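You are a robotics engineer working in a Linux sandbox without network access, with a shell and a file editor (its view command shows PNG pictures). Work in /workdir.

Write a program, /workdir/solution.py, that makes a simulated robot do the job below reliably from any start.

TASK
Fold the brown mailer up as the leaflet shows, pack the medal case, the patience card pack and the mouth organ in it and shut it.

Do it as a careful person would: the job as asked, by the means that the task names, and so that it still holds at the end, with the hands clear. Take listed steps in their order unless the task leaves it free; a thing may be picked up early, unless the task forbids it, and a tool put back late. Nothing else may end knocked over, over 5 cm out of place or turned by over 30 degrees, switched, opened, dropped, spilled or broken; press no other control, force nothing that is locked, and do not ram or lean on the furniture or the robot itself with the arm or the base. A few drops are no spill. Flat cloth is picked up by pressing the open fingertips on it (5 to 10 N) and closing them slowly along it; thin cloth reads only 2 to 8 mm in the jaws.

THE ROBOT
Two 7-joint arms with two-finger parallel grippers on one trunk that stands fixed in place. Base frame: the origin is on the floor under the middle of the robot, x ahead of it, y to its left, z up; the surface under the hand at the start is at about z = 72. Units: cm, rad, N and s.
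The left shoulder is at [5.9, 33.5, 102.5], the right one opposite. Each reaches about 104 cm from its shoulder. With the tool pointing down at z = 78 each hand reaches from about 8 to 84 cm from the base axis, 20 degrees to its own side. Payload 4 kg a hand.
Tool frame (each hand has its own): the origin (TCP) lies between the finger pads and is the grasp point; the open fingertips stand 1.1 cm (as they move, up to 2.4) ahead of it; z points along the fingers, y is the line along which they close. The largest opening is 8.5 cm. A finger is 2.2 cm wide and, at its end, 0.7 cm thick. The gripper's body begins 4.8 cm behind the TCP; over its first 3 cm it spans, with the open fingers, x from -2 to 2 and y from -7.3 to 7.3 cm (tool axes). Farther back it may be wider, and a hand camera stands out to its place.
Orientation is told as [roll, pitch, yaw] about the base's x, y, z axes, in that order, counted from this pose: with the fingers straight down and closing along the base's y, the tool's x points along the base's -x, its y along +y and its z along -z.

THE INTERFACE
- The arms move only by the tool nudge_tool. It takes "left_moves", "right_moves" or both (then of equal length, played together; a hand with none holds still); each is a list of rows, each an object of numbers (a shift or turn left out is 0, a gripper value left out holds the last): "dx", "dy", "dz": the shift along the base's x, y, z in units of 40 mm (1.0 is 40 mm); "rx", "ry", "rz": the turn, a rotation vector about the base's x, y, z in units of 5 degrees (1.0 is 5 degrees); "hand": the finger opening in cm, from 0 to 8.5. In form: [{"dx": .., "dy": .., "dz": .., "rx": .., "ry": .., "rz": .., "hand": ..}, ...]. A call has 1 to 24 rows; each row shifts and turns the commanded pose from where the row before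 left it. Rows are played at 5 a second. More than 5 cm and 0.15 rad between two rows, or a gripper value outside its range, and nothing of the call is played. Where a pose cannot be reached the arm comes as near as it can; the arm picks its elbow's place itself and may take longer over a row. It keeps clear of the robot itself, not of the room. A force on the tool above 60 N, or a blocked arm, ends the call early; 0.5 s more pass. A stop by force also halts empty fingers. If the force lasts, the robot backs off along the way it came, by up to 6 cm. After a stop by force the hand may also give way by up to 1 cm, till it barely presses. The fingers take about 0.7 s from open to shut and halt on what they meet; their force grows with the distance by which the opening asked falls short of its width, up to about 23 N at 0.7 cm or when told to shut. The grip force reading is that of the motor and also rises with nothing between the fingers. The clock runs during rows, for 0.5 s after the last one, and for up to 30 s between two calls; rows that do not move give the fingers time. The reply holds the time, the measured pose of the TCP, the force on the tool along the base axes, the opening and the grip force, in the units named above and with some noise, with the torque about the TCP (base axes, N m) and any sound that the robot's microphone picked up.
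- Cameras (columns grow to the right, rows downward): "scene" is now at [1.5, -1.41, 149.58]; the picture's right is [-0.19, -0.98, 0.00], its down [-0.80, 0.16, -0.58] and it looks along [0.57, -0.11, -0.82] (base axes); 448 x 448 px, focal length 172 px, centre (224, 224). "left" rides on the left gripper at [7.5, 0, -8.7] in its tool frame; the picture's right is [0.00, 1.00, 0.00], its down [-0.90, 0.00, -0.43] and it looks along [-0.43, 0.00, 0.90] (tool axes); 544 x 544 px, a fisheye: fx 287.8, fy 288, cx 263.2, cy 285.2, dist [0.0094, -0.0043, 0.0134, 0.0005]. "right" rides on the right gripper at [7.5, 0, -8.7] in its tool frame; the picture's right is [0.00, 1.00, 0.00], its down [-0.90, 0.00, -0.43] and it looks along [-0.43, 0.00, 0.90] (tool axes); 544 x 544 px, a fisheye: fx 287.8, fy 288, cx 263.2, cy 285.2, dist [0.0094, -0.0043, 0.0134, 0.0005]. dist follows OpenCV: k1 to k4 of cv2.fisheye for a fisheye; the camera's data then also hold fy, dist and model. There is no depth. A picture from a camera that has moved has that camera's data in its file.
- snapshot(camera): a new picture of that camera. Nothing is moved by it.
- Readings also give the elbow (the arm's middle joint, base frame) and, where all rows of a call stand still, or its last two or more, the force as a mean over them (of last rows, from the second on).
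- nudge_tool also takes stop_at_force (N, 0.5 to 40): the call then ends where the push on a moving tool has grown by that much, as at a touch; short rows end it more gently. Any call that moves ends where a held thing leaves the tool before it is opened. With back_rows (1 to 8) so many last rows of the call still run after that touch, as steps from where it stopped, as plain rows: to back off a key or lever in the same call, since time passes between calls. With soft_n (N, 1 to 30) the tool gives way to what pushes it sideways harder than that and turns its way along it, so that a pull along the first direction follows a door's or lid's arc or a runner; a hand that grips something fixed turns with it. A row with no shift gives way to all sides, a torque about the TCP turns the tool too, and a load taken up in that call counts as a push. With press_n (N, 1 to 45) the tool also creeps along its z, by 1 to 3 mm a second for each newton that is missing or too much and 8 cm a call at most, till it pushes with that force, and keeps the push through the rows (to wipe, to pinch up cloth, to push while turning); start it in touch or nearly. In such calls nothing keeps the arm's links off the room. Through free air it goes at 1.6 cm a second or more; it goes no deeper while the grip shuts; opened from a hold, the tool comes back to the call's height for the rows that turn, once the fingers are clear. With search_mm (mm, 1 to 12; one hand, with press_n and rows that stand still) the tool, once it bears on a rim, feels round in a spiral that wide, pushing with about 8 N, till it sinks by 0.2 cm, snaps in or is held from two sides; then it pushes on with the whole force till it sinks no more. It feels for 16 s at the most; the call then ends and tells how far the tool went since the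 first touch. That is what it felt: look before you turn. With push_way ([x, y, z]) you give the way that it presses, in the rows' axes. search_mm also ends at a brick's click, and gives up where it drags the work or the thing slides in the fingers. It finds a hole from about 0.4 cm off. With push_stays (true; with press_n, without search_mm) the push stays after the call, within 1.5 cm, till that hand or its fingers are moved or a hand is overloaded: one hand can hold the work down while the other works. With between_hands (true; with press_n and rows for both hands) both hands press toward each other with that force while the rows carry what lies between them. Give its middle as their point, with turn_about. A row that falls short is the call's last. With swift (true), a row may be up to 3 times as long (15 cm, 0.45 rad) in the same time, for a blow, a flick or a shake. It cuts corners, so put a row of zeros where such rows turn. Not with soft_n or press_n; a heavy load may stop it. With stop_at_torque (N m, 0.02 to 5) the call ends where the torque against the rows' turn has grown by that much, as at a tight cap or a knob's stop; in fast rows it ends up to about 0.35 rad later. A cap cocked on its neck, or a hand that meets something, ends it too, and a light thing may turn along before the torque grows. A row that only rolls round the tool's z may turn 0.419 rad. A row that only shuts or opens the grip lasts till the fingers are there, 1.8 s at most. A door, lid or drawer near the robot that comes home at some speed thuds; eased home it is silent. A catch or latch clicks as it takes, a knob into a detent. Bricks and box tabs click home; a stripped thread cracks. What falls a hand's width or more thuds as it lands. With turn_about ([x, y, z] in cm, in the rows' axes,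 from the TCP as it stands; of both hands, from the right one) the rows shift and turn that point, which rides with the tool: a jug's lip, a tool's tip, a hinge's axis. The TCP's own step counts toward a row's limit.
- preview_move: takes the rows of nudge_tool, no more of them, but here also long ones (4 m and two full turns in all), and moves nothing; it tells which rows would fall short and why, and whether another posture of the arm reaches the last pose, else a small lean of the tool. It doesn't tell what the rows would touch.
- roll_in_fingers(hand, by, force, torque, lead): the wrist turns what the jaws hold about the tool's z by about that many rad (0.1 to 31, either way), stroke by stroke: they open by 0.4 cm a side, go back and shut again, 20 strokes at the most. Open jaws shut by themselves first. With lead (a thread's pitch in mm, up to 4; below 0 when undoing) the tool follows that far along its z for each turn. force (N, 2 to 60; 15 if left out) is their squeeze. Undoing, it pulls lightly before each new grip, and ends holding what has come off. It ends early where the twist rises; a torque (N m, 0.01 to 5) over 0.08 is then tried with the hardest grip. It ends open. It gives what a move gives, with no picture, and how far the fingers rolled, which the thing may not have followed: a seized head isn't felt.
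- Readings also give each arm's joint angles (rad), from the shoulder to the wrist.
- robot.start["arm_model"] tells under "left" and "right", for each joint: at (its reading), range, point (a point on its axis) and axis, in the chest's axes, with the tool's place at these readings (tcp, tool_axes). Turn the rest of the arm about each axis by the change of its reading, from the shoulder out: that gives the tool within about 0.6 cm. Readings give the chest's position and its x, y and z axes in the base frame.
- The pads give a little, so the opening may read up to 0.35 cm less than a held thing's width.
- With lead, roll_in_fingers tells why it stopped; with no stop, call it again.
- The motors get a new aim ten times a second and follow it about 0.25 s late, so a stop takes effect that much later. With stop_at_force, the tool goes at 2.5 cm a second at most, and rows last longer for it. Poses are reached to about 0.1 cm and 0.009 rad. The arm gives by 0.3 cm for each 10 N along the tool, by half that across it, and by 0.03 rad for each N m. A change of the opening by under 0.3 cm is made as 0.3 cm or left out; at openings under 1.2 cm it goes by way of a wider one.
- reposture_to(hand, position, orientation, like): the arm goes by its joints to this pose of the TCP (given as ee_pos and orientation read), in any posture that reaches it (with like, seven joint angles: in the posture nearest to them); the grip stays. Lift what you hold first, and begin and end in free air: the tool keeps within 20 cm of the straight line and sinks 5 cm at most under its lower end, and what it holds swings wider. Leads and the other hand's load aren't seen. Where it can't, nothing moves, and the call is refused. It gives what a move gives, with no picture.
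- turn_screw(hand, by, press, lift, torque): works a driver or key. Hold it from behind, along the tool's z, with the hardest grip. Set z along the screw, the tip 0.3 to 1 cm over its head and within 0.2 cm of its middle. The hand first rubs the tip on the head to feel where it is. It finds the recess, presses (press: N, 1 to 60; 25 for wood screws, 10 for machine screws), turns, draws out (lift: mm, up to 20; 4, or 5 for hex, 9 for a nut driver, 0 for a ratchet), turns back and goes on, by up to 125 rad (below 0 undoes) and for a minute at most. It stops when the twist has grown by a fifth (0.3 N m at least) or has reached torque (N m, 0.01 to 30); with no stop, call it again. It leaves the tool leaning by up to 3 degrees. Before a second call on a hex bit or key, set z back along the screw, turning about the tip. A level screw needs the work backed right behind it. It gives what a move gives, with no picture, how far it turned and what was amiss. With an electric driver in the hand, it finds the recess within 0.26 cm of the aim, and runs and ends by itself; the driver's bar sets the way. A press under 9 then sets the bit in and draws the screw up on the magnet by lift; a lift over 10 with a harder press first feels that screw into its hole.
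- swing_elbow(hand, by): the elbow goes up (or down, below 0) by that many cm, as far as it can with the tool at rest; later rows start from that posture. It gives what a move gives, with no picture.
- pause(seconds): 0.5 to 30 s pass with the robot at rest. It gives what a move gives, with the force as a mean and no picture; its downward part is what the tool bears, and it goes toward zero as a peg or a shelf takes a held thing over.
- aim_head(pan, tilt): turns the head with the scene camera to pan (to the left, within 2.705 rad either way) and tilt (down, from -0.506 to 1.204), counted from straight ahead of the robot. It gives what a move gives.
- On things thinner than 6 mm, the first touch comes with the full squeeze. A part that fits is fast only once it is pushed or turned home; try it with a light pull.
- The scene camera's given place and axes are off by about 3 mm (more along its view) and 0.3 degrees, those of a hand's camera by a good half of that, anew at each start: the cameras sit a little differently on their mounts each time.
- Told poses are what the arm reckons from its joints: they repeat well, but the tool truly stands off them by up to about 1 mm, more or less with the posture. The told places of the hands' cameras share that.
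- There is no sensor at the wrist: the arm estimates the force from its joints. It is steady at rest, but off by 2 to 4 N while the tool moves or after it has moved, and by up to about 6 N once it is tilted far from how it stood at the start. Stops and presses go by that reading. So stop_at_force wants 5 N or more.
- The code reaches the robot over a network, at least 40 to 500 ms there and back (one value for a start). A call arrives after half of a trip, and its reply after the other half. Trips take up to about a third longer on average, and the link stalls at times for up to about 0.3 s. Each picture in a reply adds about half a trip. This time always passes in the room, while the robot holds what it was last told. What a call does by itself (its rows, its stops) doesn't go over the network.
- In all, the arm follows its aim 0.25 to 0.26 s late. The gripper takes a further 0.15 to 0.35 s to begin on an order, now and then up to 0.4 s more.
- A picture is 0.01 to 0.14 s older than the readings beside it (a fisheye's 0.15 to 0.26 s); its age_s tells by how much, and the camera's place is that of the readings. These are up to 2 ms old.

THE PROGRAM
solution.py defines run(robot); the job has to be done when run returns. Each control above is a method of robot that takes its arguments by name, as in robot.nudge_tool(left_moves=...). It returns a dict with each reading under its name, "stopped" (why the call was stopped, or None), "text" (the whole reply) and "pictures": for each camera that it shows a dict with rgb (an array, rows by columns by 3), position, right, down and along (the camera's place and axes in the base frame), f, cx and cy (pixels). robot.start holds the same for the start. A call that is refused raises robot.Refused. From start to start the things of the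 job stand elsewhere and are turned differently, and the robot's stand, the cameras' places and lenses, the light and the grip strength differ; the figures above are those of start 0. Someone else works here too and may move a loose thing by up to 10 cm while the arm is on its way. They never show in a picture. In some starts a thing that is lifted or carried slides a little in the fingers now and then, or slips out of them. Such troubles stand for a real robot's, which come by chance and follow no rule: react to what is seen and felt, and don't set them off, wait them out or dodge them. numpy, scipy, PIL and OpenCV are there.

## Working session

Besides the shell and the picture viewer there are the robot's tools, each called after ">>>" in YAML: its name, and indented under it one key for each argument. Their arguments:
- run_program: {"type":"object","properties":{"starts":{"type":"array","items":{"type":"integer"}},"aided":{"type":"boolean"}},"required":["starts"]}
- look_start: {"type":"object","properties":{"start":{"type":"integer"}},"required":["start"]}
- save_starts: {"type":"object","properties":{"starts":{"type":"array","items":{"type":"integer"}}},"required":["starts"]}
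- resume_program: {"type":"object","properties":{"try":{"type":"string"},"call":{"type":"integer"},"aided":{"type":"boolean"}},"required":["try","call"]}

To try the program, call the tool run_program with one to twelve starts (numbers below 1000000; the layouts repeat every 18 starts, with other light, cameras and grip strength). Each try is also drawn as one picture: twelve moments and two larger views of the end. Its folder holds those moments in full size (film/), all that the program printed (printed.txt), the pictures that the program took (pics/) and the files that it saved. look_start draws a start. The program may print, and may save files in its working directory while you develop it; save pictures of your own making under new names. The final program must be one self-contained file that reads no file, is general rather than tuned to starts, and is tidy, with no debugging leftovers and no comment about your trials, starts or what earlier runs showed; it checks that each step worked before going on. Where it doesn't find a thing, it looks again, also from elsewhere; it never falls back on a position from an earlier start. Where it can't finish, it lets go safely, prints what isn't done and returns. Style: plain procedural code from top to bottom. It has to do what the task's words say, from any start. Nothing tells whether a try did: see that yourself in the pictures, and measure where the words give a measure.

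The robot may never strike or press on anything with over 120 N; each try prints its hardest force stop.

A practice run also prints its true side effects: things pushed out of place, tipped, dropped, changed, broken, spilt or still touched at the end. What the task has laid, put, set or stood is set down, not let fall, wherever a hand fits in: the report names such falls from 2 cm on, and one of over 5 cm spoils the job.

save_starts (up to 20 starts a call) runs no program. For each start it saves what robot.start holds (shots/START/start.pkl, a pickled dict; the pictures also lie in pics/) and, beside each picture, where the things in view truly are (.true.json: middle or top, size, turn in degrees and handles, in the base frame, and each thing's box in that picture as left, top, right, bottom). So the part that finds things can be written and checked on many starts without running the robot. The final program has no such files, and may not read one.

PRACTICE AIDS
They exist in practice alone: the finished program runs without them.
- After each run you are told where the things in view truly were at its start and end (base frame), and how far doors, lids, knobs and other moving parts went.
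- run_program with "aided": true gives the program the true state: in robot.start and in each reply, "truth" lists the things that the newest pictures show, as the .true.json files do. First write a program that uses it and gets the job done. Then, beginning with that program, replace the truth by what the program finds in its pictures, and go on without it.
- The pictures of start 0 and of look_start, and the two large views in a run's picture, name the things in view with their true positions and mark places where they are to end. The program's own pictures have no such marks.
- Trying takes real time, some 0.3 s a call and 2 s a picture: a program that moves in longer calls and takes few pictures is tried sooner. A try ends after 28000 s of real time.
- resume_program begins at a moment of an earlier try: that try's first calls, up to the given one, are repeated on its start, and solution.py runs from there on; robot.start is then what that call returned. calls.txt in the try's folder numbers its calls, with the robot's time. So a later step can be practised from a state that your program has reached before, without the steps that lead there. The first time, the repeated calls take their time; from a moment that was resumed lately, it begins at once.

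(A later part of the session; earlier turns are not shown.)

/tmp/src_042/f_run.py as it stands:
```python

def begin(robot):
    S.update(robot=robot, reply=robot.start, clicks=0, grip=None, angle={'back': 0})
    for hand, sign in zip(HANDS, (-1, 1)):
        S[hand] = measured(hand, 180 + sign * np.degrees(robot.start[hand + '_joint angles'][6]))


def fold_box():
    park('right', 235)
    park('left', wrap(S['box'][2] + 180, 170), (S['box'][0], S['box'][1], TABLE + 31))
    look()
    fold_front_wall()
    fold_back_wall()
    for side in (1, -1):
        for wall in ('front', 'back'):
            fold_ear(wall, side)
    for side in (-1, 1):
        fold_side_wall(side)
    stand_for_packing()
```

```bash
cd /workdir; cat src/a_arm.py src/f_run.py src/z_dev.py
```

```text
"""Fold the brown mailer, pack three things in it and shut it.

Lengths are in cm and angles in degrees. The mailer's own frame has its origin under the middle of its
bottom, X toward the lid and Y to the left; "box" is that frame's x, y and yaw on the table. The panels
are lifted from below where they stick out over the table's near edge, and every crease is bent well past
its final angle, because the card springs back.
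"""
import re
from contextlib import suppress

import cv2
import numpy as np
from scipy.ndimage import maximum_filter
from scipy.spatial.transform import Rotation

TABLE = 72.0
X, Y, Z = np.eye(3)
HANDS = ('left', 'right')
SHOULDER = {'left': (5.9, 33.5, 102.5), 'right': (5.9, -33.5, 102.5)}
MID_SPIN = {'left': 170.0, 'right': 215.0}
FINGERS_DOWN = np.diag([-1.0, 1.0, -1.0])

# What is known as the job goes on: the last reply, each hand's pose, the mailer's place and the angles of its
# creases, the x of the table's edge, the colours of wood and card, and what the hands have hold of.
S = {}


class Stuck(Exception):
    """A step has failed."""


def require(condition, trouble):
    if not condition:
        raise Stuck(trouble)


# ---------------------------------------------------------------- geometry

def cs(angle):
    return np.cos(np.radians(angle)), np.sin(np.radians(angle))


def wrap(angle, middle=0.0):
    return (angle - middle + 180) % 360 - 180 + middle


def turned(axis, angle):
    return Rotation.from_rotvec(np.multiply(axis, angle), degrees=True).as_matrix()


def swing(out, up, angle):
    """Direction of a panel folded by angle from out toward up, and the way in which it is moving."""
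    c, s = cs(angle)
    return out * c + up * s, up * c - out * s


def world(point, box=None):
    x, y, yaw = S['box'] if box is None else box
    return np.array([x, y, TABLE]) + point @ turned(Z, yaw).T


# A hand's pose q is x, y, z of the TCP, its lean about x and about y, and its spin about the fingers.

def axes(q):
    return turned([q[3], q[4], 0], 1) @ turned(Z, q[5]) @ FINGERS_DOWN


def as_pose(position, tool, spin):
    """The pose with these tool axes whose spin is nearest to the given one."""
    axis = np.cross(-Z, tool[:, 2])
    size = np.linalg.norm(axis)
    lean = axis / max(size, 1e-9) * np.degrees(np.arctan2(size, -tool[2, 2]))
    upright = turned(lean, -1) @ tool @ FINGERS_DOWN
    return np.r_[position, lean[:2], wrap(np.degrees(np.arctan2(upright[1, 0], upright[0, 0])), spin)]


def tip_length(gap):
    """How far the fingertips stand ahead of the TCP at this opening."""
    return np.sqrt(5.75**2 - (gap / 2 - 0.57)**2) - 3.3


def wrist_reach(hand, q):
    return np.linalg.norm(q[:3] - 30.95 * axes(q)[:, 2] - SHOULDER[hand])


def pose(hand, tip, tilt=0, toward=0, camera=180, gap=0.0, way=None, box=None):
    """The hand with its fingertips at tip, leaning by tilt to the bearing toward, its camera at the bearing
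    camera, all in the mailer's frame. With way, tip is the corner of the fingertips that leads that way."""
    yaw = (S['box'] if box is None else box)[2]
    c, s = cs(toward + yaw)
    q = np.array([0, 0, 0, -tilt * s, tilt * c, wrap(camera + yaw - 180, MID_SPIN[hand])])
    offset = tip_length(gap) * Z
    if way is not None:
        offset += np.clip(12 * axes(q).T @ turned(Z, yaw) @ way, -1, 1) * [1.1, gap / 2 + 0.7, 0]
    q[:3] = world(tip, box) - axes(q) @ offset
    return q


def shifted(q, x=0.0, y=0.0, z=0.0):
    return q + np.r_[turned(Z, S['box'][2]) @ [x, y, z], 0, 0, 0]


def raised(q, height):
    """The pose q, at least this high above the table."""
    return np.r_[q[:2], max(q[2], TABLE + height), q[3:]]


def backed(q, by):
    return np.r_[q[:3] - by * axes(q)[:, 2], q[3:]]


# ---------------------------------------------------------------- moving

def measured(hand, spin):
    reply = S['reply']
    tool = Rotation.from_euler('xyz', reply[hand + '_orientation']).as_matrix() @ FINGERS_DOWN
    return as_pose(reply[hand + '_ee_pos'], tool, spin)


def opening(hand):
    return S['reply'][hand + '_finger_gap']


def take_in(reply):
    S['reply'] = reply
    S['clicks'] += sum(line.count('click') for line in reply['text'].splitlines() if line.startswith('heard'))


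def row(a, b, gap):
    turn = Rotation.from_matrix(axes(b) @ axes(a).T).as_rotvec(degrees=True)
    numbers = dict(zip(('dx', 'dy', 'dz', 'rx', 'ry', 'rz'), np.r_[(b[:3] - a[:3]) / 4, turn / 5].tolist()))
    return numbers if gap is None else dict(numbers, hand=float(gap))


def rows_needed(a, b, step):
    tools = [axes(q) for q in np.linspace(a, b, 9)]
    turn = 8 * max(Rotation.from_matrix(after @ before.T).magnitude() for before, after in zip(tools, tools[1:]))
    return int(np.ceil(max(np.linalg.norm(b[:3] - a[:3]) / step, turn / 0.143, 1e-6)))


def in_rows(ways, step):
    """The hands' ways from where they stand, cut into equally many rows."""
    paths = {hand: [S[hand]] for hand in ways}
    for i in range(max(map(len, ways.values()))):
        legs = {hand: (paths[hand][-1], way[min(i, len(way) - 1)]) for hand, way in ways.items()}
        count = max(rows_needed(a, b, step) for a, b in legs.values())
        for hand, (a, b) in legs.items():
            paths[hand] += list(np.linspace(a, b, count + 1)[1:])
    return paths


def move(left=(), right=(), left_gap=None, right_gap=None, step=4.5, carrying=False, **options):
    """Take the hands together through lists of poses, by step cm a row at most.
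    False where a touch that was asked for, or the loss of what is being carried, ends the move."""
    gaps = {'left': left_gap, 'right': right_gap}
    ways = {hand: list(way) or [S[hand]] for hand, way in zip(HANDS, (left, right))
            if len(way) or gaps[hand] is not None}
    for _ in range(8):
        paths = in_rows(ways, step)
        rows = {hand + '_moves': [row(a, b, gaps[hand]) for a, b in zip(path, path[1:25])]
                for hand, path in paths.items()}
        take_in(S['robot'].nudge_tool(**rows, **options))
        stopped = S['reply']['stopped'] or ''
        short = re.search(r'out of reach\D*(\d+)', S['reply']['text'])
        panel_left = not carrying and re.search(r'row (\d+).*left the tool', stopped)
        played = int(short[1]) if short else int(panel_left[1]) - 1 if panel_left else 24
        for hand, path in paths.items():
            reached = path[:played + 1][-1]
            S[hand] = measured(hand, reached[5]) if stopped or short else reached
            ways[hand] = path[played + 1:]
        if stopped and not panel_left:
            if carrying or options:
                return False
            raise Stuck(stopped)
        if not any(ways.values()):
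            return True
    raise Stuck('a pose is out of reach')


def park(hand, spin, place):
    """Put the hand upright at place, with the elbow up and a little outward."""
    side = 1 if hand == 'right' else -1
    bearing = np.arctan2(place[1] - SHOULDER[hand][1], place[0] - SHOULDER[hand][0])
    like = [side * bearing - 0.4, 0.6, -0.6, 1.5, 0.3, 1.2, side * (np.radians(spin - 180) - bearing)]
    take_in(S['robot'].reposture_to(hand=hand, position=[float(v) for v in place], like=like,
                                    orientation=[0.0, 0.0, float(np.radians(wrap(spin)))]))
    S[hand] = measured(hand, spin)


def move_hand(hand, way=(), gap=None, **options):
    return move(**{hand: way, hand + '_gap': gap}, **options)


def wait(seconds):
    take_in(S['robot'].pause(seconds=seconds))



# ---------------------------------------------------------------- the job

SEARCH_MIDDLE = (57.0, 22.0, 0.0)


def begin(robot):
    S.update(robot=robot, reply=robot.start, angle=dict.fromkeys(PANELS, 0), box=np.array(SEARCH_MIDDLE),
             edge=None, wood=None, grip=None, held=None, clicks=0)
    for hand, sign in zip(HANDS, (-1, 1)):
        S[hand] = measured(hand, 180 + sign * np.degrees(robot.start[hand + '_joint angles'][6]))


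def find_blank():
    park('right', 235, (40, -18, TABLE + 26))
    park('left', 180, world(32 * Z))
    survey()
    survey()


def back_off(hand):
    if 0.15 < opening(hand) < 1.5:
        move_hand(hand, gap=3)
    if S[hand][2] < TABLE + 25:
        with suppress(Stuck):
            move_hand(hand, [backed(S[hand], 7)], stop_at_force=25)


def set_down(name, grasp):
    """Put the held thing back on the table, once the left hand is out of the way."""
    back_off('left')
    leave_mailer('left', 180, 29)
    way = [raised(S['right'], 12), beside_mailer(name)] if S['right'][1] > beside_mailer(name)[1] + 1 else []
    if carry(way + [shifted(grasp, z=4)]) and carry([shifted(grasp, z=-0.2)], step=1.2, stop_at_force=10):
        release()


def free_hands():
    """Set down what is held, let go of the mailer, and take both hands out of the way."""
    S['grip'] = None
    if S['held']:
        set_down(*S['held'])
    for hand in HANDS[::-1]:
        back_off(hand)
    with suppress(Stuck, S['robot'].Refused):
        leave_mailer('right', 180, 29)
    for hand in HANDS:
        leave_mailer(hand, 180, 29)


def attempt(step, arguments, creases):
    """Do a step. Where it fails, free the hands, look at the mailer and these creases afresh, and try again."""
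    for tried in range(4):
        try:
            if tried:
                free_hands()
                survey(creases)
                leave_mailer('left', 180, 29)
            return step(*arguments)
        except (Stuck, S['robot'].Refused) as trouble:
            print(f'Try {tried + 1} failed: {trouble}.')
    raise Stuck('four tries have failed')


def list_steps():
    """What is to be done, by which function with which arguments, and the creases that may move in it."""
    steps = [('finding the blank', find_blank, (), ()),
             ('the front wall', fold_front_wall, (), ('front wall',)),
             ('the back wall', fold_back_wall, (), ('back wall', 'front wall'))]
    for side in (1, -1):
        for wall in ('front', 'back'):
            ear = sided(wall + ' ear', side)
            steps.append((f'the {ear}', fold_ear, (wall, side), ('back wall', ear)))
    for side in (-1, 1):
        steps.append((f"the {sided('side wall', side)}", fold_side_wall, (side,), ('back wall',)))
    steps += [(f'packing the {name}', pack, (name,), ()) for name in THINGS]
    return steps + [('the flap', fold_flap, (), ('flap',)),
                    ('the right wing', fold_right_wing, (), ('right wing',)),
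                    ('the left wing', fold_left_wing, (), ('left wing',)),
                    ('shutting the lid', tuck_lid, (), ('lid',))]


def run(robot):
    begin(robot)
    steps = list_steps()
    try:
        while steps:
            attempt(*steps[0][1:])
            del steps[0]
        print('The mailer is folded, packed and shut.')
    except Stuck as trouble:
        print(f"Stopped: {trouble}. Not done: {', '.join(step[0] for step in steps)}.")
        with suppress(Stuck, robot.Refused):
            free_hands()


# ---- dev
import json, sys, traceback, time
def print(*a):
    with open('log.txt', 'a') as f: f.write(' '.join(str(x) for x in a) + '\n')
def status(tag=''):
    r = S['reply']; s = f"{tag:10s} t={r['time']:.0f}"
    for h in HANDS:
        e = measured(h, S[h][5]) - S[h]
        s += f" |{h[0]} e{np.round(e[:3], 1).tolist()} F{np.round(r[h + '_force']).astype(int).tolist()} g{r[h + '_finger_gap']:.1f}"
    print(s.replace(', ', ',').replace('-0.0', '0').replace('0.0', '0'))
TR = {}; TA = {}; PICS = []
def absorb(r):
    for t in r.get('truth', []):
        TR[t['name']] = t
        if 'now' in t: TA[t['name'].replace('brown mailer ', '').replace('tuck ', '').replace('lid wing', 'wing')] = t['now']
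def true_box():
    m = TR['brown mailer']; return np.array([*m['centre'][:2], wrap(m['yaw'] + 90, S['box'][2])])
def short(n): return ''.join(w[0] for w in n.split()).upper()
class Spy:
    def __init__(s, r): s.r = r
    def __getattr__(s, k): return getattr(s.r, k)
    def snapshot(s, camera):
        r = s.r.snapshot(camera=camera); absorb(r); PICS.append(camera); return r
def caller(depth=2):
    f = sys._getframe(depth)
    while f.f_code.co_name in ('look', 'check_crease', 'survey', 'move_hand', 'move', 'carry', 'wait', 'take_pictures', '<lambda>'): f = f.f_back
    return f.f_code.co_name
def record(tag, guess):
    with open('looks.jsonl', 'a') as f: f.write(json.dumps(dict(tag=tag, cams=PICS[:], time=S['reply']['time'], guess=list(guess), box=list(true_box()), angle=TA, belief=S['angle'], things={n: TR.get(n) for n in THINGS}, gaps=[opening(h) for h in HANDS]), default=float) + '\n')
    PICS.clear()
def off(b):
    t = true_box(); e = turned(Z, -t[2]) @ np.r_[(b - t)[:2], 0]; return f'{e[0]:.1f},{e[1]:.1f},{wrap(b[2] - t[2]):.0f}'.replace('-0.0', '0').replace('0.0', '0')
_fit_mailer = fit_mailer; MATCH = []
def fit_mailer(*a, **k):
    r = _fit_mailer(*a, **k); MATCH.append(r[0]); return r
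_find_mailer = find_mailer
def find_mailer(pictures, creases, *a):
    g = S['box']; MATCH.clear(); ok = _find_mailer(pictures, creases, *a); tag = caller(); record(tag, g)
    print(f"  [{tag}] {S['reply']['time']:.0f}s {np.round(true_box(), 1).tolist()} was {off(g)} saw {off(S['box'])} m", *[f'{m:.2f}'[1:] for m in MATCH], *[f"{short(n)}={TA.get(n, 0):.0f}>{S['angle'][n]}" for n in creases], '' if ok else 'UNSEEN')
    return ok
_fit_thing = fit_thing
def fit_thing(picture, name, *a, **k):
    m, p, z = _fit_thing(picture, name, *a, **k); t = TR.get(name); tag = sys._getframe(1).f_code.co_name
    if PICS: record(name, S['box'])
    if t and m > (0.32 if tag == '<genexpr>' else 0.2) or tag in ('check_inside', 'grasp_thing'):
        line = f"   {tag[:5]} {name[:5]} {t['centre']} {t['yaw']} tilt {t['tilt']} m{m:.2f} off {p[0] - t['centre'][0]:.1f},{p[1] - t['centre'][1]:.1f},{wrap(2 * (p[2] - t['yaw'])) / 2:.0f} z{z:.1f}"
        if S.get('line', '')[:45] != line[:45] or tag == 'grasp_thing': print(line)
        S['line'] = line
    return m, p, z
_take_in = take_in
def take_in(r):
    _take_in(r)
    notes = [l[:130] for l in r['text'].split('\n') if not l.startswith(('time:', 'left_', 'right_', 'chest', 'head pan', 'left joints allow', 'right joints allow', 'stops so far'))]
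    if notes and ('left the tool' not in notes[0] or S['held']): print('NOTE', caller(), notes)
    if max(np.linalg.norm(r[h + '_force']) for h in HANDS) > 33: status(f'BIG {caller()}')
_require = require
def require(ok, trouble):
    if not ok: status('FAILED ' + trouble)
    _require(ok, trouble)
_run = run
def run(robot):
    absorb(robot.start)
    try: main(Spy(robot))
    except Exception: print(traceback.format_exc()[-900:])
    print('edge', S['edge'], 'cpu', round(time.process_time()))
def peek(tag, *names, cams=('left', 'right')):
    for c in cams: S['robot'].snapshot(camera=c)
    PICS.clear(); status(tag + ' ' + ' '.join(f'{short(n)}={TA.get(n, -99):.0f}' for n in names) + ' ' + off(S['box']) + f" z{TR['brown mailer']['centre'][2]} tilt{TR['brown mailer']['tilt']}"  + str(np.round(S['reply']['right_joint angles'], 1).tolist()))
def folded(robot, y=None):
    begin(robot); robot.snapshot(camera='scene'); PICS.clear()
    for h in HANDS: S[h] = measured(h, wrap(S[h][5], 190))
    for side in (1, -1):
        for panel, angle in (('front ear', 90), ('back ear', 90), ('outer wall', 90), ('wall top', 81), ('inner wall', 99)): S['angle'][sided(panel, side)] = angle
    S['angle'].update({'front wall': 90, 'back wall': 89.5}); S['box'] = true_box(); S['edge'] = S['box'][0] - 9
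_crowded = crowded_side
def crowded_side(*a):
    r = _crowded(*a)
    if r: print('CROWDED', r)
    return r
_draw_aside = draw_aside
def draw_aside(name, *a):
    before = [TR[n]['centre'] for n in (name, 'yellow job board')]; _draw_aside(name, *a); S['robot'].snapshot(camera='scene'); PICS.clear()
    print('DRAWN', before, [TR[n]['centre'] for n in (name, 'yellow job board')])
```

```bash
cd /workdir; cat src/b_see.py
```

```text
# ---------------------------------------------------------------- matching outlines to pictures

def blurred(image, sigma):
    return cv2.GaussianBlur(image.astype(np.float32), (0, 0), sigma)


def edge_maps(colour):
    """The picture's edges as complex numbers with twice their direction, from sharp to blurred, less the wood's grain."""
    red, green, blue = np.moveaxis(blurred(colour, 0.8), -1, 0)
    field = 0
    for channel in ((red + green + blue) / 3, 2 * (green - blue), 2 * (red - green)):
        down, across = np.gradient(channel)
        field = field + (down - 1j * across)**2
    field /= np.abs(field) + 5 * np.median(np.abs(field)) + 1e-9
    *maps, grain = [blurred(field.real, sigma) + 1j * blurred(field.imag, sigma) for sigma in (0.9, 1.8, 3, 12)]
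    return [edges - grain for edges in maps]


def prepared(picture, hand):
    """A hand camera's picture with its log colours, its edges, and the faces behind which the fingers hide things."""
    picture = {key: np.asarray(value) for key, value in picture.items()}
    picture['axes'] = np.float32([picture['right'], picture['down'], picture['along']]).T
    picture['colour'] = np.log(picture['rgb'] + np.float32(8))
    picture['edges'] = edge_maps(picture['colour'])
    q, half, tip = measured(hand, 0), opening(hand) / 2, tip_length(opening(hand)) + 1
    finger = np.array([(0, 0.85 * half, tip), (0, half + 1.8, tip), (0, 9.5, -5), (0, 9, -12), (0, 0.85 * half, -12)])
    palm = np.array([(0, 5, -4.8), (0, -5, -4.8), (0, -5, -12), (0, 5, -12)])
    picture['fingers'] = [q[:3] + face @ axes(q).T for face in (finger, finger * (1, -1, 1), palm)]
    return picture


def take_pictures(*hands):
    wait(0.5)
    for hand in HANDS:
        S[hand] = measured(hand, S[hand][5])
    S['pictures'] = {hand: prepared(S['robot'].snapshot(camera=hand)['pictures'][hand], hand) for hand in hands}
    return list(S['pictures'].values())


def project(picture, points):
    """Where points show in the picture, as column + row * 1j, or 0 where they are out of view."""
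    x, y, z = np.moveaxis((points - picture['position']).astype(np.float32) @ picture['axes'], -1, 0)
    radius = np.hypot(x, y) + 1e-6
    angle = np.arctan2(radius, z)
    scale = angle * np.polyval([*picture['dist'][::-1], 1], angle**2) / radius
    column, row = picture['cx'] + picture['f'] * scale * x, picture['cy'] + picture['fy'] * scale * y
    inside = (angle < 1.08) & (np.minimum(column, row) > 3) & (np.maximum(column, row) < len(picture['rgb']) - 4)
    return (column + 1j * row) * inside


def sample(image, at):
    return image[np.rint(at.imag).astype(int), np.rint(at.real).astype(int)]


def hidden(picture, points, faces=()):
    """Which points lie behind the fingers or behind one of these flat, convex faces."""
    rays, behind = points - picture['position'], False
    for face in [*faces, *picture['fingers']]:
        corners = face - picture['position']
        normal = np.cross(face[1] - face[0], face[2] - face[0])
        facing = np.sign(corners[0] @ normal)
        depth = (rays - corners[0]) @ normal * facing / np.linalg.norm(normal)
        sides = rays @ np.cross(corners, np.roll(corners, -1, 0)).T * facing
        behind = behind | (depth > 0.25) & (sides >= 0).all(-1)
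    return behind


def visible_edges(picture, place, outlines, faces, spacing):
    """Points on the outlines that the camera can see, and the pieces of outline that they stand for."""
    points, pieces = [], []
    for outline in outlines:
        for a, b in zip(outline, outline[1:]):
            count = int(np.linalg.norm(b - a) / spacing) + 1
            points += list(a + np.outer(np.arange(count) + 0.5, b - a) / count)
            pieces += [(b - a) / count] * count
    points, pieces = np.array(points), np.array(pieces)
    seen = ~hidden(picture, world(points, place), [world(face, place) for face in faces])
    return points[seen], pieces[seen]


def agreement(pictures, seen, place, shifts, level):
    """For each shift from place, how well the pictures' edges run along the outlines that should be seen,
    and how many pixels long those are. Outlines that fall together count once."""
    total, pixels = 0, 100
    for picture, (points, pieces) in zip(pictures, seen):
        starts, ends = project(picture, world(points, place)), project(picture, world(points + pieces / 10, place))
        along = 10 * (ends - starts) * (starts != 0) * (ends != 0)
        cells = np.unique(np.round(starts / 8), return_inverse=True)[1]
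        length = np.abs(along) / np.maximum(1, np.bincount(cells, np.minimum(np.abs(along), 12))[cells] / 12)
        at = project(picture, world(points, place) + shifts[:, None])
        total += (sample(picture['edges'][level], at) * (at != 0) @ (length * np.exp(-2j * np.angle(along)))).real
        pixels += length.sum()
    return total / pixels, pixels


def steps_within(most, step):
    return np.arange(-int(most / step), int(most / step) + 1) * step


def fit(pictures, outlines, faces, place, reach, turn, level=2):
    """How well the outlines match at best, and at which x, y and yaw within reach and turn of place."""
    cell, notch = ((0.1, 0.33), (0.28, 1.0), (0.7, 2.5))[level]
    seen = [visible_edges(picture, place, outlines, faces, 0.1 + 4 * cell) for picture in pictures]
    grid, turns = steps_within(reach, cell), steps_within(turn, notch)
    shifts = np.array([(x, y, 0) for x in grid for y in grid])
    scores = np.array([agreement(pictures, seen, place + by * Z, shifts, level)[0] for by in turns])
    peaks = scores * (scores == maximum_filter(scores.reshape(-1, len(grid), len(grid)), 3).reshape(scores.shape))
    best = zip(*np.unravel_index(np.argsort(-peaks, axis=None)[:1 + int(reach / 2)], scores.shape))
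    found = [(scores[i, j], place + turns[i] * Z + shifts[j]) for i, j in best]
    if level:
        found = [fit(pictures, outlines, faces, near, 1.5 * cell, 2 * notch, level - 1) for _, near in found]
    return max(found, key=lambda match: match[0])


def find_table_edge(picture):
    """The x at which the wood's yellow ends toward the robot, or None."""
    xs, ys = np.arange(28, 54, 0.1), np.arange(-5, 56)
    at = project(picture, xs[:, None, None] * X + ys[:, None] * Y + TABLE * Z)
    yellow = sample(blurred(picture['colour'] @ [0.5, 0.5, -1], 0.8), at)
    rise = (np.clip(yellow[4:] - yellow[:-4], -0.2, 0.2) * (at[4:] != 0) * (at[:-4] != 0)).mean(1)
    return xs[rise.argmax() + 2] if rise.max() > 0.035 else None


# ---------------------------------------------------------------- seeing the mailer

def sided(name, side):
    return ('left ' if side > 0 else 'right ') + name


def list_panels():
    """Each panel's parent and its outline in the flat blank, from one end of its hinge round to the other."""
    def whole(half, mirror=(1, -1)):
        return np.vstack([half, np.multiply(half, mirror)[::-1]])

    wall = whole([(5.9, 9.48), (13.2, 9.48)])
    ear = np.array([(6.3, 9.48), (6.3, 14.95), (11.6, 14.95), (12.9, 12.3), (13.0, 9.48)])
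    wing = np.array([(13.45, 8.7), (14.5, 11.3), (16.1, 13.4), (18.2, 15), (21.65, 15), (23.9, 8.7)])
    strips = {'outer wall': [(5.9, 9.82), (5.9, 17.12)], 'wall top': [(5.6, 17.12), (5.6, 17.81)],
              'inner wall': [(5.6, 17.81), (5.3, 24.7)]}
    panels = {'bottom': (None, whole([(-5.9, 0), (-5.9, 9.82), (5.9, 9.82)])),
              'front wall': ('bottom', wall * (-1, 1)),
              'back wall': ('bottom', wall),
              'lid': ('back wall', whole([(13.2, 8.7), (24.65, 8.7)])),
              'flap': ('lid', whole([(24.65, 8.2), (29.2, 8.2), (30.7, 7.5), (31.35, 6)]))}
    for side in (1, -1):
        panels[sided('front ear', side)] = 'front wall', ear * (-1, side)
        panels[sided('back ear', side)] = 'back wall', ear * (1, side)
        panels[sided('wing', side)] = 'lid', wing * (1, side)
        parent = 'bottom'
        for strip, half in strips.items():
            panels[sided(strip, side)] = parent, whole(half, (-1, 1)) * (1, side)
            parent = sided(strip, side)
    return {name: (parent, np.c_[outline, [0.15] * len(outline)]) for name, (parent, outline) in panels.items()}


PANELS = list_panels()


def lineage(name):
    return [name, *lineage(PANELS[name][0])] if name else []


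def mailer_faces(angles, without=()):
    """Both faces of each panel when the creases stand at these angles, but for the panels beyond some creases."""
    faces = []
    for name, (_, outline) in PANELS.items():
        if not set(without) & set(lineage(name)):
            pair = np.array([outline - 0.15 * Z, outline + 0.15 * Z])
            for crease in filter(angles.get, lineage(name)):
                first, second, *_, last = PANELS[crease][1]
                axis = (last - first) / np.linalg.norm(last - first) * np.sign(np.cross(last - first, second - first)[2])
                pair = (pair - first) @ turned(axis, angles[crease]).T + first
            faces += list(pair)
    return faces


def fit_crease(pictures, box, angles, crease):
    """The angle of a crease at which the mailer explains most edges and lacks fewest. In doubt it is the expected one."""
    def score(angle, level):
        faces = mailer_faces({**angles, crease: angle})
        seen = [visible_edges(picture, box, faces, faces, 0.7) for picture in pictures]
        match, pixels = agreement(pictures, seen, box, np.zeros((1, 3)), level)
        return (match[0] - 0.06) * pixels

    choices = range(-70 if 'front ear' in crease else -6, 115, 4)
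    rough = max(choices, key=lambda angle: score(angle, 1) + 12 * (abs(angle - angles[crease]) < 12))
    return max(range(rough - 3, rough + 4), key=lambda angle: score(angle, 0))


def fit_mailer(pictures, creases, reach, turn):
    """How well the mailer matches at best, at which place, and with which angles of these creases.
    Where they are not as expected, it is placed a second time, without the panels beyond them."""
    options = []
    for unsure in ((), creases):
        angles = dict(S['angle'])
        box = fit(pictures, mailer_faces(angles, unsure), mailer_faces(angles), S['box'], reach, turn)[1]
        for crease in creases:
            angles[crease] = fit_crease(pictures, box, angles, crease)
        options.append((*fit(pictures, mailer_faces(angles), mailer_faces(angles), box, 0.6, 1, 1), angles))
        if all(abs(angles[crease] - S['angle'][crease]) < 20 for crease in creases):
            break
    return max(options, key=lambda option: option[0])


def distance(a, b):
    """How far the mailer's corners go, roughly, from one place to another."""
    return np.linalg.norm([a[0] - b[0], a[1] - b[1], wrap(a[2] - b[2]) / 4])


def find_mailer(pictures, creases, reach, turn, doubt=1.0):
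    """Take the mailer's place and the angles of these creases from the pictures. False where it is not seen.
    A place far from the known one has to match better by the factor doubt."""
    best = fit_mailer(pictures, creases, 2, 6)
    if reach and best[0] < 0.2:
        far = fit_mailer(pictures, creases, reach, turn)
        best = far if far[0] > doubt * max(best[0], 0.08) else best
    if best[0] > 0.08:
        _, S['box'], S['angle'] = best
    return best[0] > 0.08


def look(*creases, weight=0.6):
    """Check with both hands' cameras that the mailer is where it was left, and measure the angles of these creases.
    A small difference corrects its place by the share weight."""
    known, pictures = S['box'], take_pictures(*HANDS)
    require(find_mailer(pictures, creases, 0 if S['grip'] else 12, 30, 1.3), 'the mailer is not seen')
    require(distance(S['box'], known) < 2.5, 'the mailer has moved')
    if distance(S['box'], known) < 0.9:
        S['box'] = known + weight * (S['box'] - known)


def check_crease(crease, usual, least, *loose):
    """See that a crease has stayed folded, and measure anew the loose ones."""
    S['angle'][crease] = usual
    look(*loose, crease)
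    require(S['angle'][crease] > least, f'the {crease} has not stayed folded')
    S['angle'][crease] = usual


def survey(creases=()):
    """Search for the table's edge and the mailer from above, from several places if need be."""
    for x, y, turn in ((0, 0, 60), (4, 13, 90), (4, -13, 180)):
        move(left=[raised(S['left'], 31), pose('left', [x, y, 30], camera=0)], left_gap=6)
        pictures = take_pictures(*HANDS)
        S['edge'] = S['edge'] or find_table_edge(pictures[0])
        if S['edge'] and find_mailer(pictures, creases, 20, turn):
            return
    raise Stuck("the mailer or the table's edge is not seen")


# ---------------------------------------------------------------- seeing the things

# Colours are ranges of log(red / green) and log(green / blue). They count from those of the table's wood,
# or for a thing in the mailer, from those of the card.
THINGS = {
    'medal case': {'size': (9.0, 5.0, 1.7), 'y': 4.35,
                   'wood': [(0.1, -0.8), (2, -0.08)], 'card': [(0.14, -0.8), (2, 0.06)]},
    'patience card pack': {'size': (6.8, 4.7, 1.7), 'y': -4.2,
                           'wood': [(-2, -2), (-0.05, -0.13)], 'card': [(-2, -2), (-0.1, -0.38)]},
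    'mouth organ': {'size': (10.0, 2.7, 1.9), 'y': 0.0,
                    'wood': [(-0.32, -0.6), (-0.03, -0.13)], 'card': [(-0.36, -0.45), (-0.05, -0.12)]},
}
BOARD = 1.2


def hues(picture):
    return blurred(picture['colour'], 1) @ np.float32([[1, 0], [-1, 1], [0, -1]])


def plan_view(middle, reach, height):
    steps = steps_within(reach, 0.25)
    return (middle[0] + steps[:, None, None]) * X + (middle[1] + steps[:, None]) * Y + (TABLE + height) * Z


def median_hues(picture, points):
    at = project(picture, points)
    return tuple(np.median(sample(hues(picture), at[at != 0]), 0))


def spot(picture, name, middle, reach, ground):
    """How well a patch of the thing's colour and size stands out at best within reach of middle, and its x, y and yaw."""
    length, width, thickness = THINGS[name]['size']
    points = plan_view(middle, reach + 7, BOARD + thickness)
    at = project(picture, points)
    low, high = np.add(THINGS[name][ground], S[ground])
    seen = sample(hues(picture), at)
    alike = ((seen > low) & (seen < high)).all(-1) & (at != 0) & ~hidden(picture, points)
    allowed = (np.linalg.norm(points[..., :2] - middle[:2], axis=-1) < reach) & (points[..., 0] > S['edge'])
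    options = []
    for yaw in range(0, 180, 5):
        outside = (np.abs(plan_view((0, 0), 7.5, 0) @ turned(Z, yaw))[..., :2] - [length / 2, width / 2]).max(-1)
        inner, ring = outside < 0, (outside > 0.6) & (outside < 2)
        scores = cv2.filter2D(np.float32(alike), -1, inner / inner.sum() - 1.5 * ring / ring.sum()) * allowed
        options.append((scores.max(), *points[np.unravel_index(scores.argmax(), scores.shape)][:2], yaw))
    score, *place = max(options)
    return score, np.array(place)


def rectangle(size, margin=0.0):
    corners = np.array([(1, 1, 0), (-1, 1, 0), (-1, -1, 0), (1, -1, 0), (1, 1, 0)])
    return corners * (np.array(size) / 2 + margin)


def ways_to_lie(name):
    """A thing's length, width and height as it lies flat and, if it is narrow, as it stands on its side."""
    length, width, height = THINGS[name]['size']
    return [(length, width, height)] + [(length, height, width)] * (width < 2 * height)


def fit_thing(picture, name, place, heights, roll=0, reach=1.5, turn=8):
    """How well the thing's edges and printed border match at best, at which place, and at which of these heights."""
    options = []
    for size in ways_to_lie(name):
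        lines = [rectangle(size), rectangle(size) + size[2] * Z, rectangle(size, -0.33) + size[2] * Z]
        lines = np.array(lines[:2 + (size[1] > size[2])]) @ turned(X, roll).T
        options += [(*fit([picture], lines + z * Z, lines[:2] + z * Z, place, reach, turn), z) for z in heights]
    return max(options, key=lambda option: option[0])


def ground_under(picture, name, place):
    """The height of the yellow board if a thing lies well on it, or else that of the table."""
    around = rectangle(THINGS[name]['size'], 1.2)
    at = project(picture, world(np.linspace(around[:-1], around[1:], 10).reshape(-1, 3) + BOARD * Z, place))
    red, yellow = (sample(hues(picture), at) - S['wood']).T
    return BOARD if np.mean(yellow - red > 0.11) > 0.7 else 0.0


def see_thing(picture, name, near, reach, *guesses):
    """The middle of a thing's underside and its yaw, if the picture shows it within reach of near or at a guess."""
    S['wood'] = S['wood'] or median_hues(picture, plan_view((S['edge'] + 25, -10), 24, 0))
    score, patch = spot(picture, name, near, reach, 'wood')
    guesses += (patch,) * int(score > 0.45)
    options = [fit_thing(picture, name, guess, [ground_under(picture, name, guess)]) for guess in guesses]
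    match, place, ground = max(options, key=lambda option: option[0], default=(0, None, None))
    if match > 0.25:
        return np.r_[place[:2], TABLE + ground], place[2]
```

```bash
cd /workdir; cat src/c_fold.py src/e_shut.py
```

```text
# ---------------------------------------------------------------- getting the flat blank to the table's edge

CENTROID, GYRATION = 6.1, 14.5
NOTCHES = ((6.55, 15.45, range(185, 266, 10)), (24.1, 9.3, range(195, 256, 10)), (-6.55, 15.45, range(285, 356, 10)))
SHOVES = np.array([(x, y * side, bearing * side)
                   for side in (1, -1) for x, y, bearings in NOTCHES for bearing in bearings])
RIGHT_CORNERS = ((-12.8, -14.8), (-5.3, -24.7), (5.3, -24.7), (21.4, -15), (31.2, -7))


def front_bearing(y, yaw):
    """The bearing, in the mailer's frame, from which the right hand can reach under the front wall."""
    return np.interp(y, [18, 32], [222, 238]) - yaw


def misfit(x, y, yaw):
    """Under 1 where the front wall sticks out over the edge and both hands can get at it."""
    excess = np.maximum(0, [(abs(y - 26) - 6) / 7, (yaw - 30) / 12, (front_bearing(y, yaw) - 222) / 8])
    return np.hypot((x - S['edge'] - 8.3) / 1.4, np.linalg.norm(excess, axis=0))


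def right_end(y, yaw):
    c, s = cs(yaw)
    return y + np.min([along * s + across * c for along, across in RIGHT_CORNERS], axis=0)


def shove_paths(x, y, yaw):
    """The x, y and yaw that the blank passes, cm by cm, when it is pushed steadily in each of the SHOVES."""
    x, y, yaw = np.array([x, y, yaw])[..., None, None]
    notch_x, notch_y, bearing = SHOVES.T[..., None]
    c, s = cs(bearing)
    yaws = yaw + np.degrees((notch_x - CENTROID) * s - notch_y * c) / GYRATION**2 * np.arange(19)
    steps = np.array(cs(yaws + bearing))
    dx, dy = steps.cumsum(-1) - (steps + steps[..., :1]) / 2 + CENTROID * np.subtract(cs(0 * yaws + yaw), cs(yaws))
    return np.array([x + dx, y + dy, yaws])


def plan_shove():
    """The notch and the path by which the blank gets to its place in one or two shoves, clear of the things on the right."""
    def trespass(x, y, yaw):
        over = np.maximum(0, [min(right_end(*S['box'][1:]), 8) - right_end(y, yaw), min(S['box'][0], S['edge'] + 5) - x])
        return 0.7 * np.maximum.accumulate(over.sum(0), axis=-1)

    first = shove_paths(*S['box'])
    second = shove_paths(*first)
    later = (misfit(*second) + trespass(*second)).min((2, 3)) + 0.5 + 0.05 * misfit(*first)
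    cost = np.minimum(misfit(*first), later) + trespass(*first) + 0.01 * abs(first[2] - S['box'][2])
    cost += 0.2 * (SHOVES[:, :1] < 0)
    best, length = np.unravel_index(cost[:, 1:].argmin(), cost[:, 1:].shape)
    return SHOVES[best] * (1, 1, 0), first[:, best, :length + 2].T


def shove():
    """Push the blank once with the shut left fingertips in a notch of its outline, the hand leaning over it."""
    notch, path = plan_shove()
    outward = np.sign(notch)
    camera = 40 * outward[0] * outward[1]

    def pin(box, out, z):
        return pose('left', notch + out * outward + z * Z, 35, camera + 180 * (notch[0] > 0), camera, way=-Z, box=box)

    move(left=[pin(path[0], 1.1, 8), pin(path[0], 1.1, 1.5)], left_gap=0)
    move(left=[pin(path[0], 1.1, -0.15)] + [pin(box, 0, -0.15) for box in path], step=1.2)
    S['box'] = path[-1]
    move(left=[pin(path[-1], 0.5, 0.5), pin(path[-1], 0.5, 4), pin(path[-1], 0.5, 24)])
    park('left', 180, world(32 * Z))
    survey()


def bring_to_edge():
    for _ in range(8):
        if misfit(*S['box']) < 1:
            return
        shove()
    raise Stuck("the blank could not be brought to the table's edge")


# ---------------------------------------------------------------- folding the box

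def pushing(hand, hinge, out, up, radius, angle, width=None, **style):
    """The shut fingertips against the underside of a panel that is folded by angle, radius from its hinge.
    Where the fingers would cut the panel's free edge, width from the hinge, they lie on that edge instead."""
    along, way = swing(out, up, angle)
    q = pose(hand, hinge + radius * along - 0.15 * way, way=way, **style)
    ahead = turned(Z, -S['box'][2]) @ axes(q)[:, 2]
    if width and ahead @ way < 0:
        q = pose(hand, hinge + width * along - 0.15 * way + (width - radius) * ahead, way=way, **style)
    return q


def fold_front_wall():
    if S['angle']['front wall'] > 75:
        return
    bring_to_edge()
    y, toward = np.clip(S['box'][2], -5, 5), front_bearing(*S['box'][1:])

    def at(angle):
        return pushing('right', np.array([-5.9, y, 0.15]), -X, Z, 5.8, angle, 7.3,
                       tilt=57, toward=toward, camera=toward - 180)

    hold = pose('left', [4.6, 0, -0.8], 12, 0, 0, 6, way=-Z)
    start = backed(at(-10), 4)
    move([shifted(hold, z=8), shifted(hold, z=2)], [shifted(start, z=9), start], 6, 0)
    move(left=[hold], step=0.7)
    move(right=[at(angle) for angle in [*range(-10, 131, 10), *range(132, 169, 3)]])
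    wait(4)
    move(right=[at(140), at(120), at(100), at(75), backed(at(75), 13)])
    move(left=[raised(hold, 12), raised(front_grip(270), 27)])
    check_crease('front wall', 90, 70)


def front_grip(camera, y=0, tilt=0, box=None):
    return pose('left', [-5.9, y, 4.3], tilt, camera, camera, box=box)


def pinch(hand, what):
    move_hand(hand, gap=0)
    require(0.15 < opening(hand) < 0.8, f'the {what} is not between the fingers')


def let_go(hand):
    S['grip'] = None
    move_hand(hand, gap=4)
    move_hand(hand, [backed(S[hand], 6.5)])


def take_front_wall(*grip):
    """Pinch the front wall with the left hand, which stands it upright and gives a handle on the mailer."""
    if S['grip'] == grip:
        return
    above = backed(front_grip(*grip), 6.5)
    if np.linalg.norm(S['left'][:2] - above[:2]) > 3:
        move(left=[raised(S['left'], 29), raised(above, 29)], left_gap=5.5)
        look()
    move(left=[backed(front_grip(*grip), 6.5), front_grip(*grip)], left_gap=5.5)
    pinch('left', 'front wall')
    S['grip'], S['angle']['front wall'] = grip, 90


def slide(grip, x, y, yaw):
    """Slide the mailer by its front wall to a place whose x counts from the table's edge. It turns the way that
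    the wrist allows, and makes wide turns farther left, clear of the things on the right."""
    take_front_wall(*grip)
    start, end = S['box'], np.array([S['edge'] + x, y, yaw])
    turn = front_grip(*grip, box=end)[5] - S['left'][5]
    end[2] = start[2] + turn
    stops = [start, end]
    if abs(turn) > 60:
        stops[1:1] = [np.array([S['edge'] + 17, 33, start[2] + share * turn]) for share in (0.18, 0.75)]
    way = [S['left']]
    for a, b in zip(stops, stops[1:]):
        for box in np.linspace(a, b, int(abs(b[2] - a[2]) / 20) + 2)[1:]:
            q = front_grip(*grip, box=box)
            way.append(np.r_[q[:5], wrap(q[5], way[-1][5])])
    move(left=way[1:], step=3)
    S['box'] = np.array([S['edge'] + x, y, yaw])
    require(opening('left') > 0.15, 'the front wall has slipped from the fingers')


def fold_back_wall():
    def at(angle):
        return pushing('left', np.array([5.9, 5.0, 0.15]), X, Z, 23.3, angle, 25.3, tilt=50, toward=0, camera=180)

    if S['angle']['back wall'] > 50:
        return
    slide((270,), 17.5, 27, 135)
    let_go('left')
    look()
    hold = pose('right', [-1, 16.4, -0.8], 48, 90, 270, 6, way=-Z)
    start = backed(at(-4), 4.5)
    move([shifted(start, z=12), start], [shifted(hold, z=11), shifted(hold, z=2)], 0, 6)
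    move(right=[hold], step=0.7)
    move(left=[at(angle) for angle in np.linspace(-4, 141, 21)])
    wait(4)
    move(left=[at(angle) for angle in np.linspace(131, 70, 7)] + [backed(at(70), 5)])
    move(right=[shifted(hold, z=7), backed(shifted(hold, z=7), 7)])
    move(left=[raised(S['left'], 29), raised(front_grip(90), 29)], left_gap=5.5)
    check_crease('back wall', 72, 50)


SIDE_PLACE = {1: (14, 28, 135), -1: (14.5, 28, 312)}


def fold_ear(wall, side):
    """Push an ear in. The front ears are fetched from far out, since folding their wall bends them outward. The back
    wall gives way meanwhile, so its ears are pushed low down, with the hand rolled so as to pass under the lid's wing."""
    ear = sided(wall + ' ear', side)
    if S['angle'][ear] > 75:
        return
    slide((90,), *((17.5, 27, 135) if side > 0 else SIDE_PLACE[side]))
    end = 1 if wall == 'back' else -1
    up, inward = swing(end * X, Z, S['angle'][wall + ' wall'])

    def at(angle):
        height, skew, roll = 3.3, 0, 0
        if end > 0:
            height = np.interp(angle, [-24, 15, 70, 120], [3.3, 1.8, 1.8, 3])
            skew, roll = side * np.interp(angle, [0, 90], [0, 13]), side * np.interp(angle, [-24, 20], [32, 48])
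        return pushing('right', np.array([5.9 * end, 9.48 * side, 0.15]) + height * up, side * Y, inward, 3.9, angle, 5.3,
                       tilt=55, toward=90 * side + skew, camera=180 + skew - roll)

    first = -24 if end > 0 else -66
    move(right=[backed(at(first), 5.5), at(first)], right_gap=0)
    move(right=[at(angle) for angle in np.linspace(first, 150, 13 if end > 0 else 15)[1:]])
    wait(4)
    move(right=[at(120), at(90), backed(at(80), 7)] + [backed(at(80), 16)] * (end > 0 and side > 0))
    check_crease(ear, 85, 62, 'back wall')


def take_flap():
    """Stand the back wall upright by holding the tuck flap with the left hand."""
    def at(angle, radius, tilt):
        return pose('left', np.array([5.9, 3, 0.15]) + radius * swing(X, Z, angle)[0], tilt, 90, 90)

    let_go('left')
    start = at(S['angle']['back wall'], 21.5, 0)
    move(left=[raised(S['left'], 29), shifted(start, z=5.5), start], left_gap=8.5)
    move(left=[at((S['angle']['back wall'] + 90) / 2, 22.3, 6), at(90, 22.3, 12)], left_gap=4)
    pinch('left', 'flap')
    S['grip'], S['angle']['back wall'] = 'flap', 89.5


def roll_side_wall(side):
    """Raise the outer wall and roll the inner one over the ears with one finger of the open right hand.
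    A wall that is curled already is pushed upright with the other finger."""
    out, gap = side * Y, 6.0

    def finger(tip, tilt, way):
        q = pose('right', tip, tilt, 90 * side, 180, gap)
        inner = swing(-out, Z, tilt)[0]
        return shifted(q, *(-inner * (gap / 2 + 0.35 + 0.35 * np.clip(12 * inner @ way, -1, 1))))

    def lifting(angle, tilt=55):
        along, way = swing(out, Z, angle)
        return finger(9.82 * out + 0.15 * Z + np.interp(angle, [0, 30], [13.8, 12.6]) * along - 0.15 * way, tilt, way)

    def rolling(angle):
        along, way = swing(Z, -out, angle)
        y, radius, tilt = (np.interp(angle, [0, 90, 160], values)
                           for values in ((9.8, 9.2, 9.2), (5.3, 4.8, 4.8), (55, 25, 0)))
        return finger(y * out + 7.45 * Z + radius * along - 0.15 * way, tilt, way)

    if S['angle'][sided('outer wall', side)] < 45:
        move(right=[shifted(lifting(-8, 42), 0, 2.5 * side, 9), shifted(lifting(-8, 52), y=2.5 * side), lifting(-8)],
             right_gap=gap)
        move(right=[lifting(angle) for angle in range(0, 91, 10)])
        first = [rolling(angle) for angle in range(15, 76, 15)]
    else:
        first = [finger(6.3 * out + 9.8 * Z, 55, -Z)]
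        move(right=[shifted(first[0], 0, 8 * side, 8), shifted(first[0], y=8 * side)], right_gap=gap)
    move(right=first + [rolling(angle) for angle in (90, 105, 120, 135, 150, 160)], step=1.5)
    move(right=[pose('right', 9.2 * out + 1.3 * Z, gap=2.0)], right_gap=5, step=1.5)


def lock_side_wall(side):
    """Squeeze the double wall together, stroke the inner wall down with one finger so that its tabs
    enter their slots, and press on its top so that they click home."""
    def at(z, y=9.45):
        return pose('right', [0, y * side, z], gap=1.0)

    move(right_gap=0)
    thickness = opening('right')
    move(right=[at(1.3, 10.3)], right_gap=1.5)
    move(right=[at(0.45, 10.3)], step=0.3)
    move(right=[at(0.45)], right_gap=3)
    move(right=[at(9.5)])
    move(right_gap=0)
    move(right=[at(z, 9.1) for z in (8.3, 7.8, 7.3, 6.8, 6.3, 6.3, 6.3, 10)])
    move(right=[pose('right', [-1, 11 * side, 19], 15, 90 * side)])
    require(thickness > 0.5, 'a side wall has not come up')
    for panel, angle in (('front ear', 90), ('back ear', 90), ('outer wall', 90), ('wall top', 81), ('inner wall', 99)):
        S['angle'][sided(panel, side)] = angle
    require(S['clicks'] > 0, 'a side wall has not clicked home')


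def leave_mailer(hand, spin, height=20):
    """Take the hand from the mailer to its own side."""
    aside = np.array([40, 48 if hand == 'left' else -18, TABLE + max(height, 26), 0, 0, S[hand][5]])
    move_hand(hand, [raised(S[hand], height)])
    with suppress(Stuck):
        move_hand(hand, [aside])
    park(hand, spin, (*aside[:2], TABLE + 26))


def fold_side_wall(side):
    slide((270, -3, 10) if side > 0 else (90,), *SIDE_PLACE[side])
    if side < 0:
        take_flap()
    look()
    if S['angle'][sided('outer wall', side)] < 45:
        S['clicks'] = 0
    roll_side_wall(side)
    lock_side_wall(side)
    look()
    leave_mailer('right', 135 if side < 0 else 180)
    if side < 0:
        let_go('left')


def stand_mailer(y=20):
    """Stand the mailer near the table's edge with its front to the robot, unless it stands so already."""
    if distance(S['box'], (S['edge'] + 9, y, 0)) > 2.5:
        slide((270, -3, 10), 9, y, 0)
        let_go('left')
        move(left=[raised(S['left'], 24)])
        look()
        leave_mailer('left', 180)

# ---------------------------------------------------------------- shutting

def on_lid(distance, y):
    """A point of the upright lid, at this distance from its hinge."""
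    return np.array([5.9, y, 0.15]) + (7.3 + distance) * swing(X, Z, 89.5)[0]


def take_lid():
    def at(short):
        return backed(pose('left', on_lid(7.6, 7.4), 48, 90, 90), short)

    if S['grip'] != 'lid':
        stand_mailer()
        move(left=[at(12)], left_gap=5)
        look(weight=0.3)
        move(left=[at(12), at(0)])
        pinch('left', 'lid')
        S['grip'] = 'lid'


def fold_flap():
    def at(angle):
        tilt, toward, camera = (np.interp(angle, [0, 120], values) for values in ((35, 45), (235, 205), (10, 20)))
        return pushing('right', on_lid(11.45, -3), Z, -X, 4.8, angle, 6.55, tilt=tilt, toward=toward, camera=camera)

    if S['angle']['flap'] > 60:
        return
    take_lid()
    move(right=[raised(S['right'], 30), shifted(at(-15), z=3.5), at(-15)], right_gap=0)
    move(right=[at(angle) for angle in np.linspace(-15, 122, 13)[1:]])
    wait(3)
    move(right=[at(90), at(55), backed(at(55), 4)])
    check_crease('flap', 68, 45)


def fold_wing(hand, side, most):
    skew = 10 if side > 0 else -22

    def at(angle):
        return pushing(hand, on_lid(4.6, 8.7 * side), side * Y, -X, 4.9, angle, 6.3,
                       tilt=68, toward=90 * side + skew, camera=skew)

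    start = backed(at(-28), 6)
    move_hand(hand, [shifted(start, -10, 2 * side, 4), start, at(-28)], 0)
    move_hand(hand, [at(angle) for angle in np.linspace(-28, most, 15)[1:]])
    wait(4)
    move_hand(hand, [at(125), at(95), backed(at(80), 7)])
    check_crease(sided('wing', side), 96, 50)


def fold_right_wing():
    if S['angle']['right wing'] > 88:
        return
    take_lid()
    fold_wing('right', -1, 170)
    S['grip'] = None
    move(left_gap=5)
    move(left=[backed(S['left'], 12)])


def fold_left_wing():
    if S['angle']['left wing'] > 88:
        return
    stand_mailer()
    hold = pose('right', [-5.9, -3, 4.3], 15, 270, 270)
    move(right=[shifted(backed(hold, 9), -3, -4), backed(hold, 6), hold], right_gap=4)
    pinch('right', 'front wall')
    S['grip'] = 'front wall'
    fold_wing('left', 1, 168)
    S['grip'] = None
    move(right_gap=3)
    move(right=[backed(hold, 4.5), shifted(backed(hold, 4.5), -5, -5, 2)])
    leave_mailer('right', 90)


def tuck_lid():
    """With one fingertip on the lid and one on the flap, curl the flap in behind the front wall and press the lid down."""
    gap = 4.6
    hinge = np.array([5.95, 0, 7.45])

    def astride(lid, corner):
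        along, down = swing(X, Z, 180 - lid)
        inward = swing(X, Z, 360 - lid - corner)[1]
        ridge = hinge + 11.45 * along - 0.15 * (down + inward) / (1 + down @ inward)
        run_lid, run_flap = 1 / np.tan(np.radians([lid, lid + corner]))
        depth = gap / (run_lid - run_flap)
        return pose('left', ridge + [depth * run_lid - gap / 2, 0, -depth], camera=90, gap=gap)

    def on_top(lid, width):
        along, down = swing(X, Z, 180 - lid)
        return pose('left', hinge + 6.6 * along - 0.15 * down - width / 2 * X, camera=90, gap=width)

    look(weight=0.3)
    first = 90 - S['angle']['lid']
    if first > 30:
        start = shifted(astride(first, 75), 0.5)
        move(left=[raised(S['left'], 25), shifted(start, *6 * swing(X, Z, 180 - first)[0])], left_gap=gap)
        lids = np.linspace(first - 5, 26, 10)
        move(left=[start] + [astride(lid, np.interp(lid, [48, 85], [59, 74])) for lid in lids], step=1)
        move(left=[on_top(21, 5.0)], left_gap=5.0, step=0.7)
    else:
        move(left=[raised(S['left'], 25), shifted(on_top(21, 7), z=6)], left_gap=7)
    move(left=[on_top(21, 7)], left_gap=7, step=0.3)
    pressed = move(left=[on_top(lid, 7) for lid in (16, 10, 5, 0, -3, -3)], step=0.7, stop_at_force=20)
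    move(left=[shifted(S['left'], z=2), pose('left', [-3, 4, 20], 15, 90, 90, 7), pose('left', [-3, 16, 14], 35, 90, 90, 7)])
    require(pressed, 'the lid does not go down')
    wait(3)
    S['angle']['flap'] = 90
    check_crease('lid', 90, 84)
```

```bash
cd /workdir; for n in 61 59 65; do echo == $n; cat runs/070_start$n/printed.txt | cut -c1-200 | head -12; done; sed -n 236,275p runs/070_start61/calls.txt | cut -c1-170
```

```text
== 61
Try 1 failed: the patience card pack is not between the fingers.
Try 2 failed: a pose is out of reach.
Try 3 failed: a pose is out of reach.
Try 4 failed: a pose is out of reach.
Stopped: four tries have failed. Not done: packing the patience card pack, packing the mouth organ, the flap, the right wing, the left wing, shutting the lid.
== 59
Try 1 failed: the patience card pack is not between the fingers.
Try 2 failed: the patience card pack is not between the fingers.
Try 3 failed: the patience card pack is not between the fingers.
Try 4 failed: the patience card pack is not between the fingers.
Stopped: four tries have failed. Not done: packing the patience card pack, packing the mouth organ, the flap, the right wing, the left wing, shutting the lid.
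== 65
Try 1 failed: the medal case has slipped from the fingers.
Try 1 failed: the mouth organ is not between the fingers.
Try 2 failed: the mouth organ is not seen in the mailer.
Try 3 failed: the mouth organ is not between the fingers.
Try 4 failed: the mouth organ is not seen in the mailer.
Stopped: four tries have failed. Not done: packing the mouth organ, the flap, the right wing, the left wing, shutting the lid.
236 463.4 s nudge_tool
237 464.5 s reposture_to
238 466.9 s nudge_tool
239 468.0 s pause
240 468.1 s snapshot
241 468.4 s snapshot
242 469.9 s nudge_tool
243 472.7 s nudge_tool
244 474.5 s reposture_to
245 477.1 s nudge_tool
246 478.2 s pause
247 478.4 s snapshot
248 482.3 s nudge_tool
249 483.5 s pause
250 483.6 s snapshot
251 483.8 s snapshot
252 486.3 s nudge_tool
253 487.9 s nudge_tool
254 489.5 s nudge_tool
255 490.9 s nudge_tool
256 492.1 s nudge_tool
257 493.3 s nudge_tool
258 494.4 s pause
259 494.5 s snapshot
260 494.8 s snapshot
261 496.3 s nudge_tool
262 497.9 s nudge_tool
263 502.5 s reposture_to
264 504.5 s nudge_tool
265 505.6 s pause
266 505.8 s snapshot
267 507.4 s nudge_tool
268 509.2 s nudge_tool
269 511.1 s nudge_tool
270 513.4 s nudge_tool
271 516.4 s nudge_tool
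272 517.5 s pause
273 517.6 s snapshot
274 517.8 s snapshot
275 520.2 s nudge_tool
```

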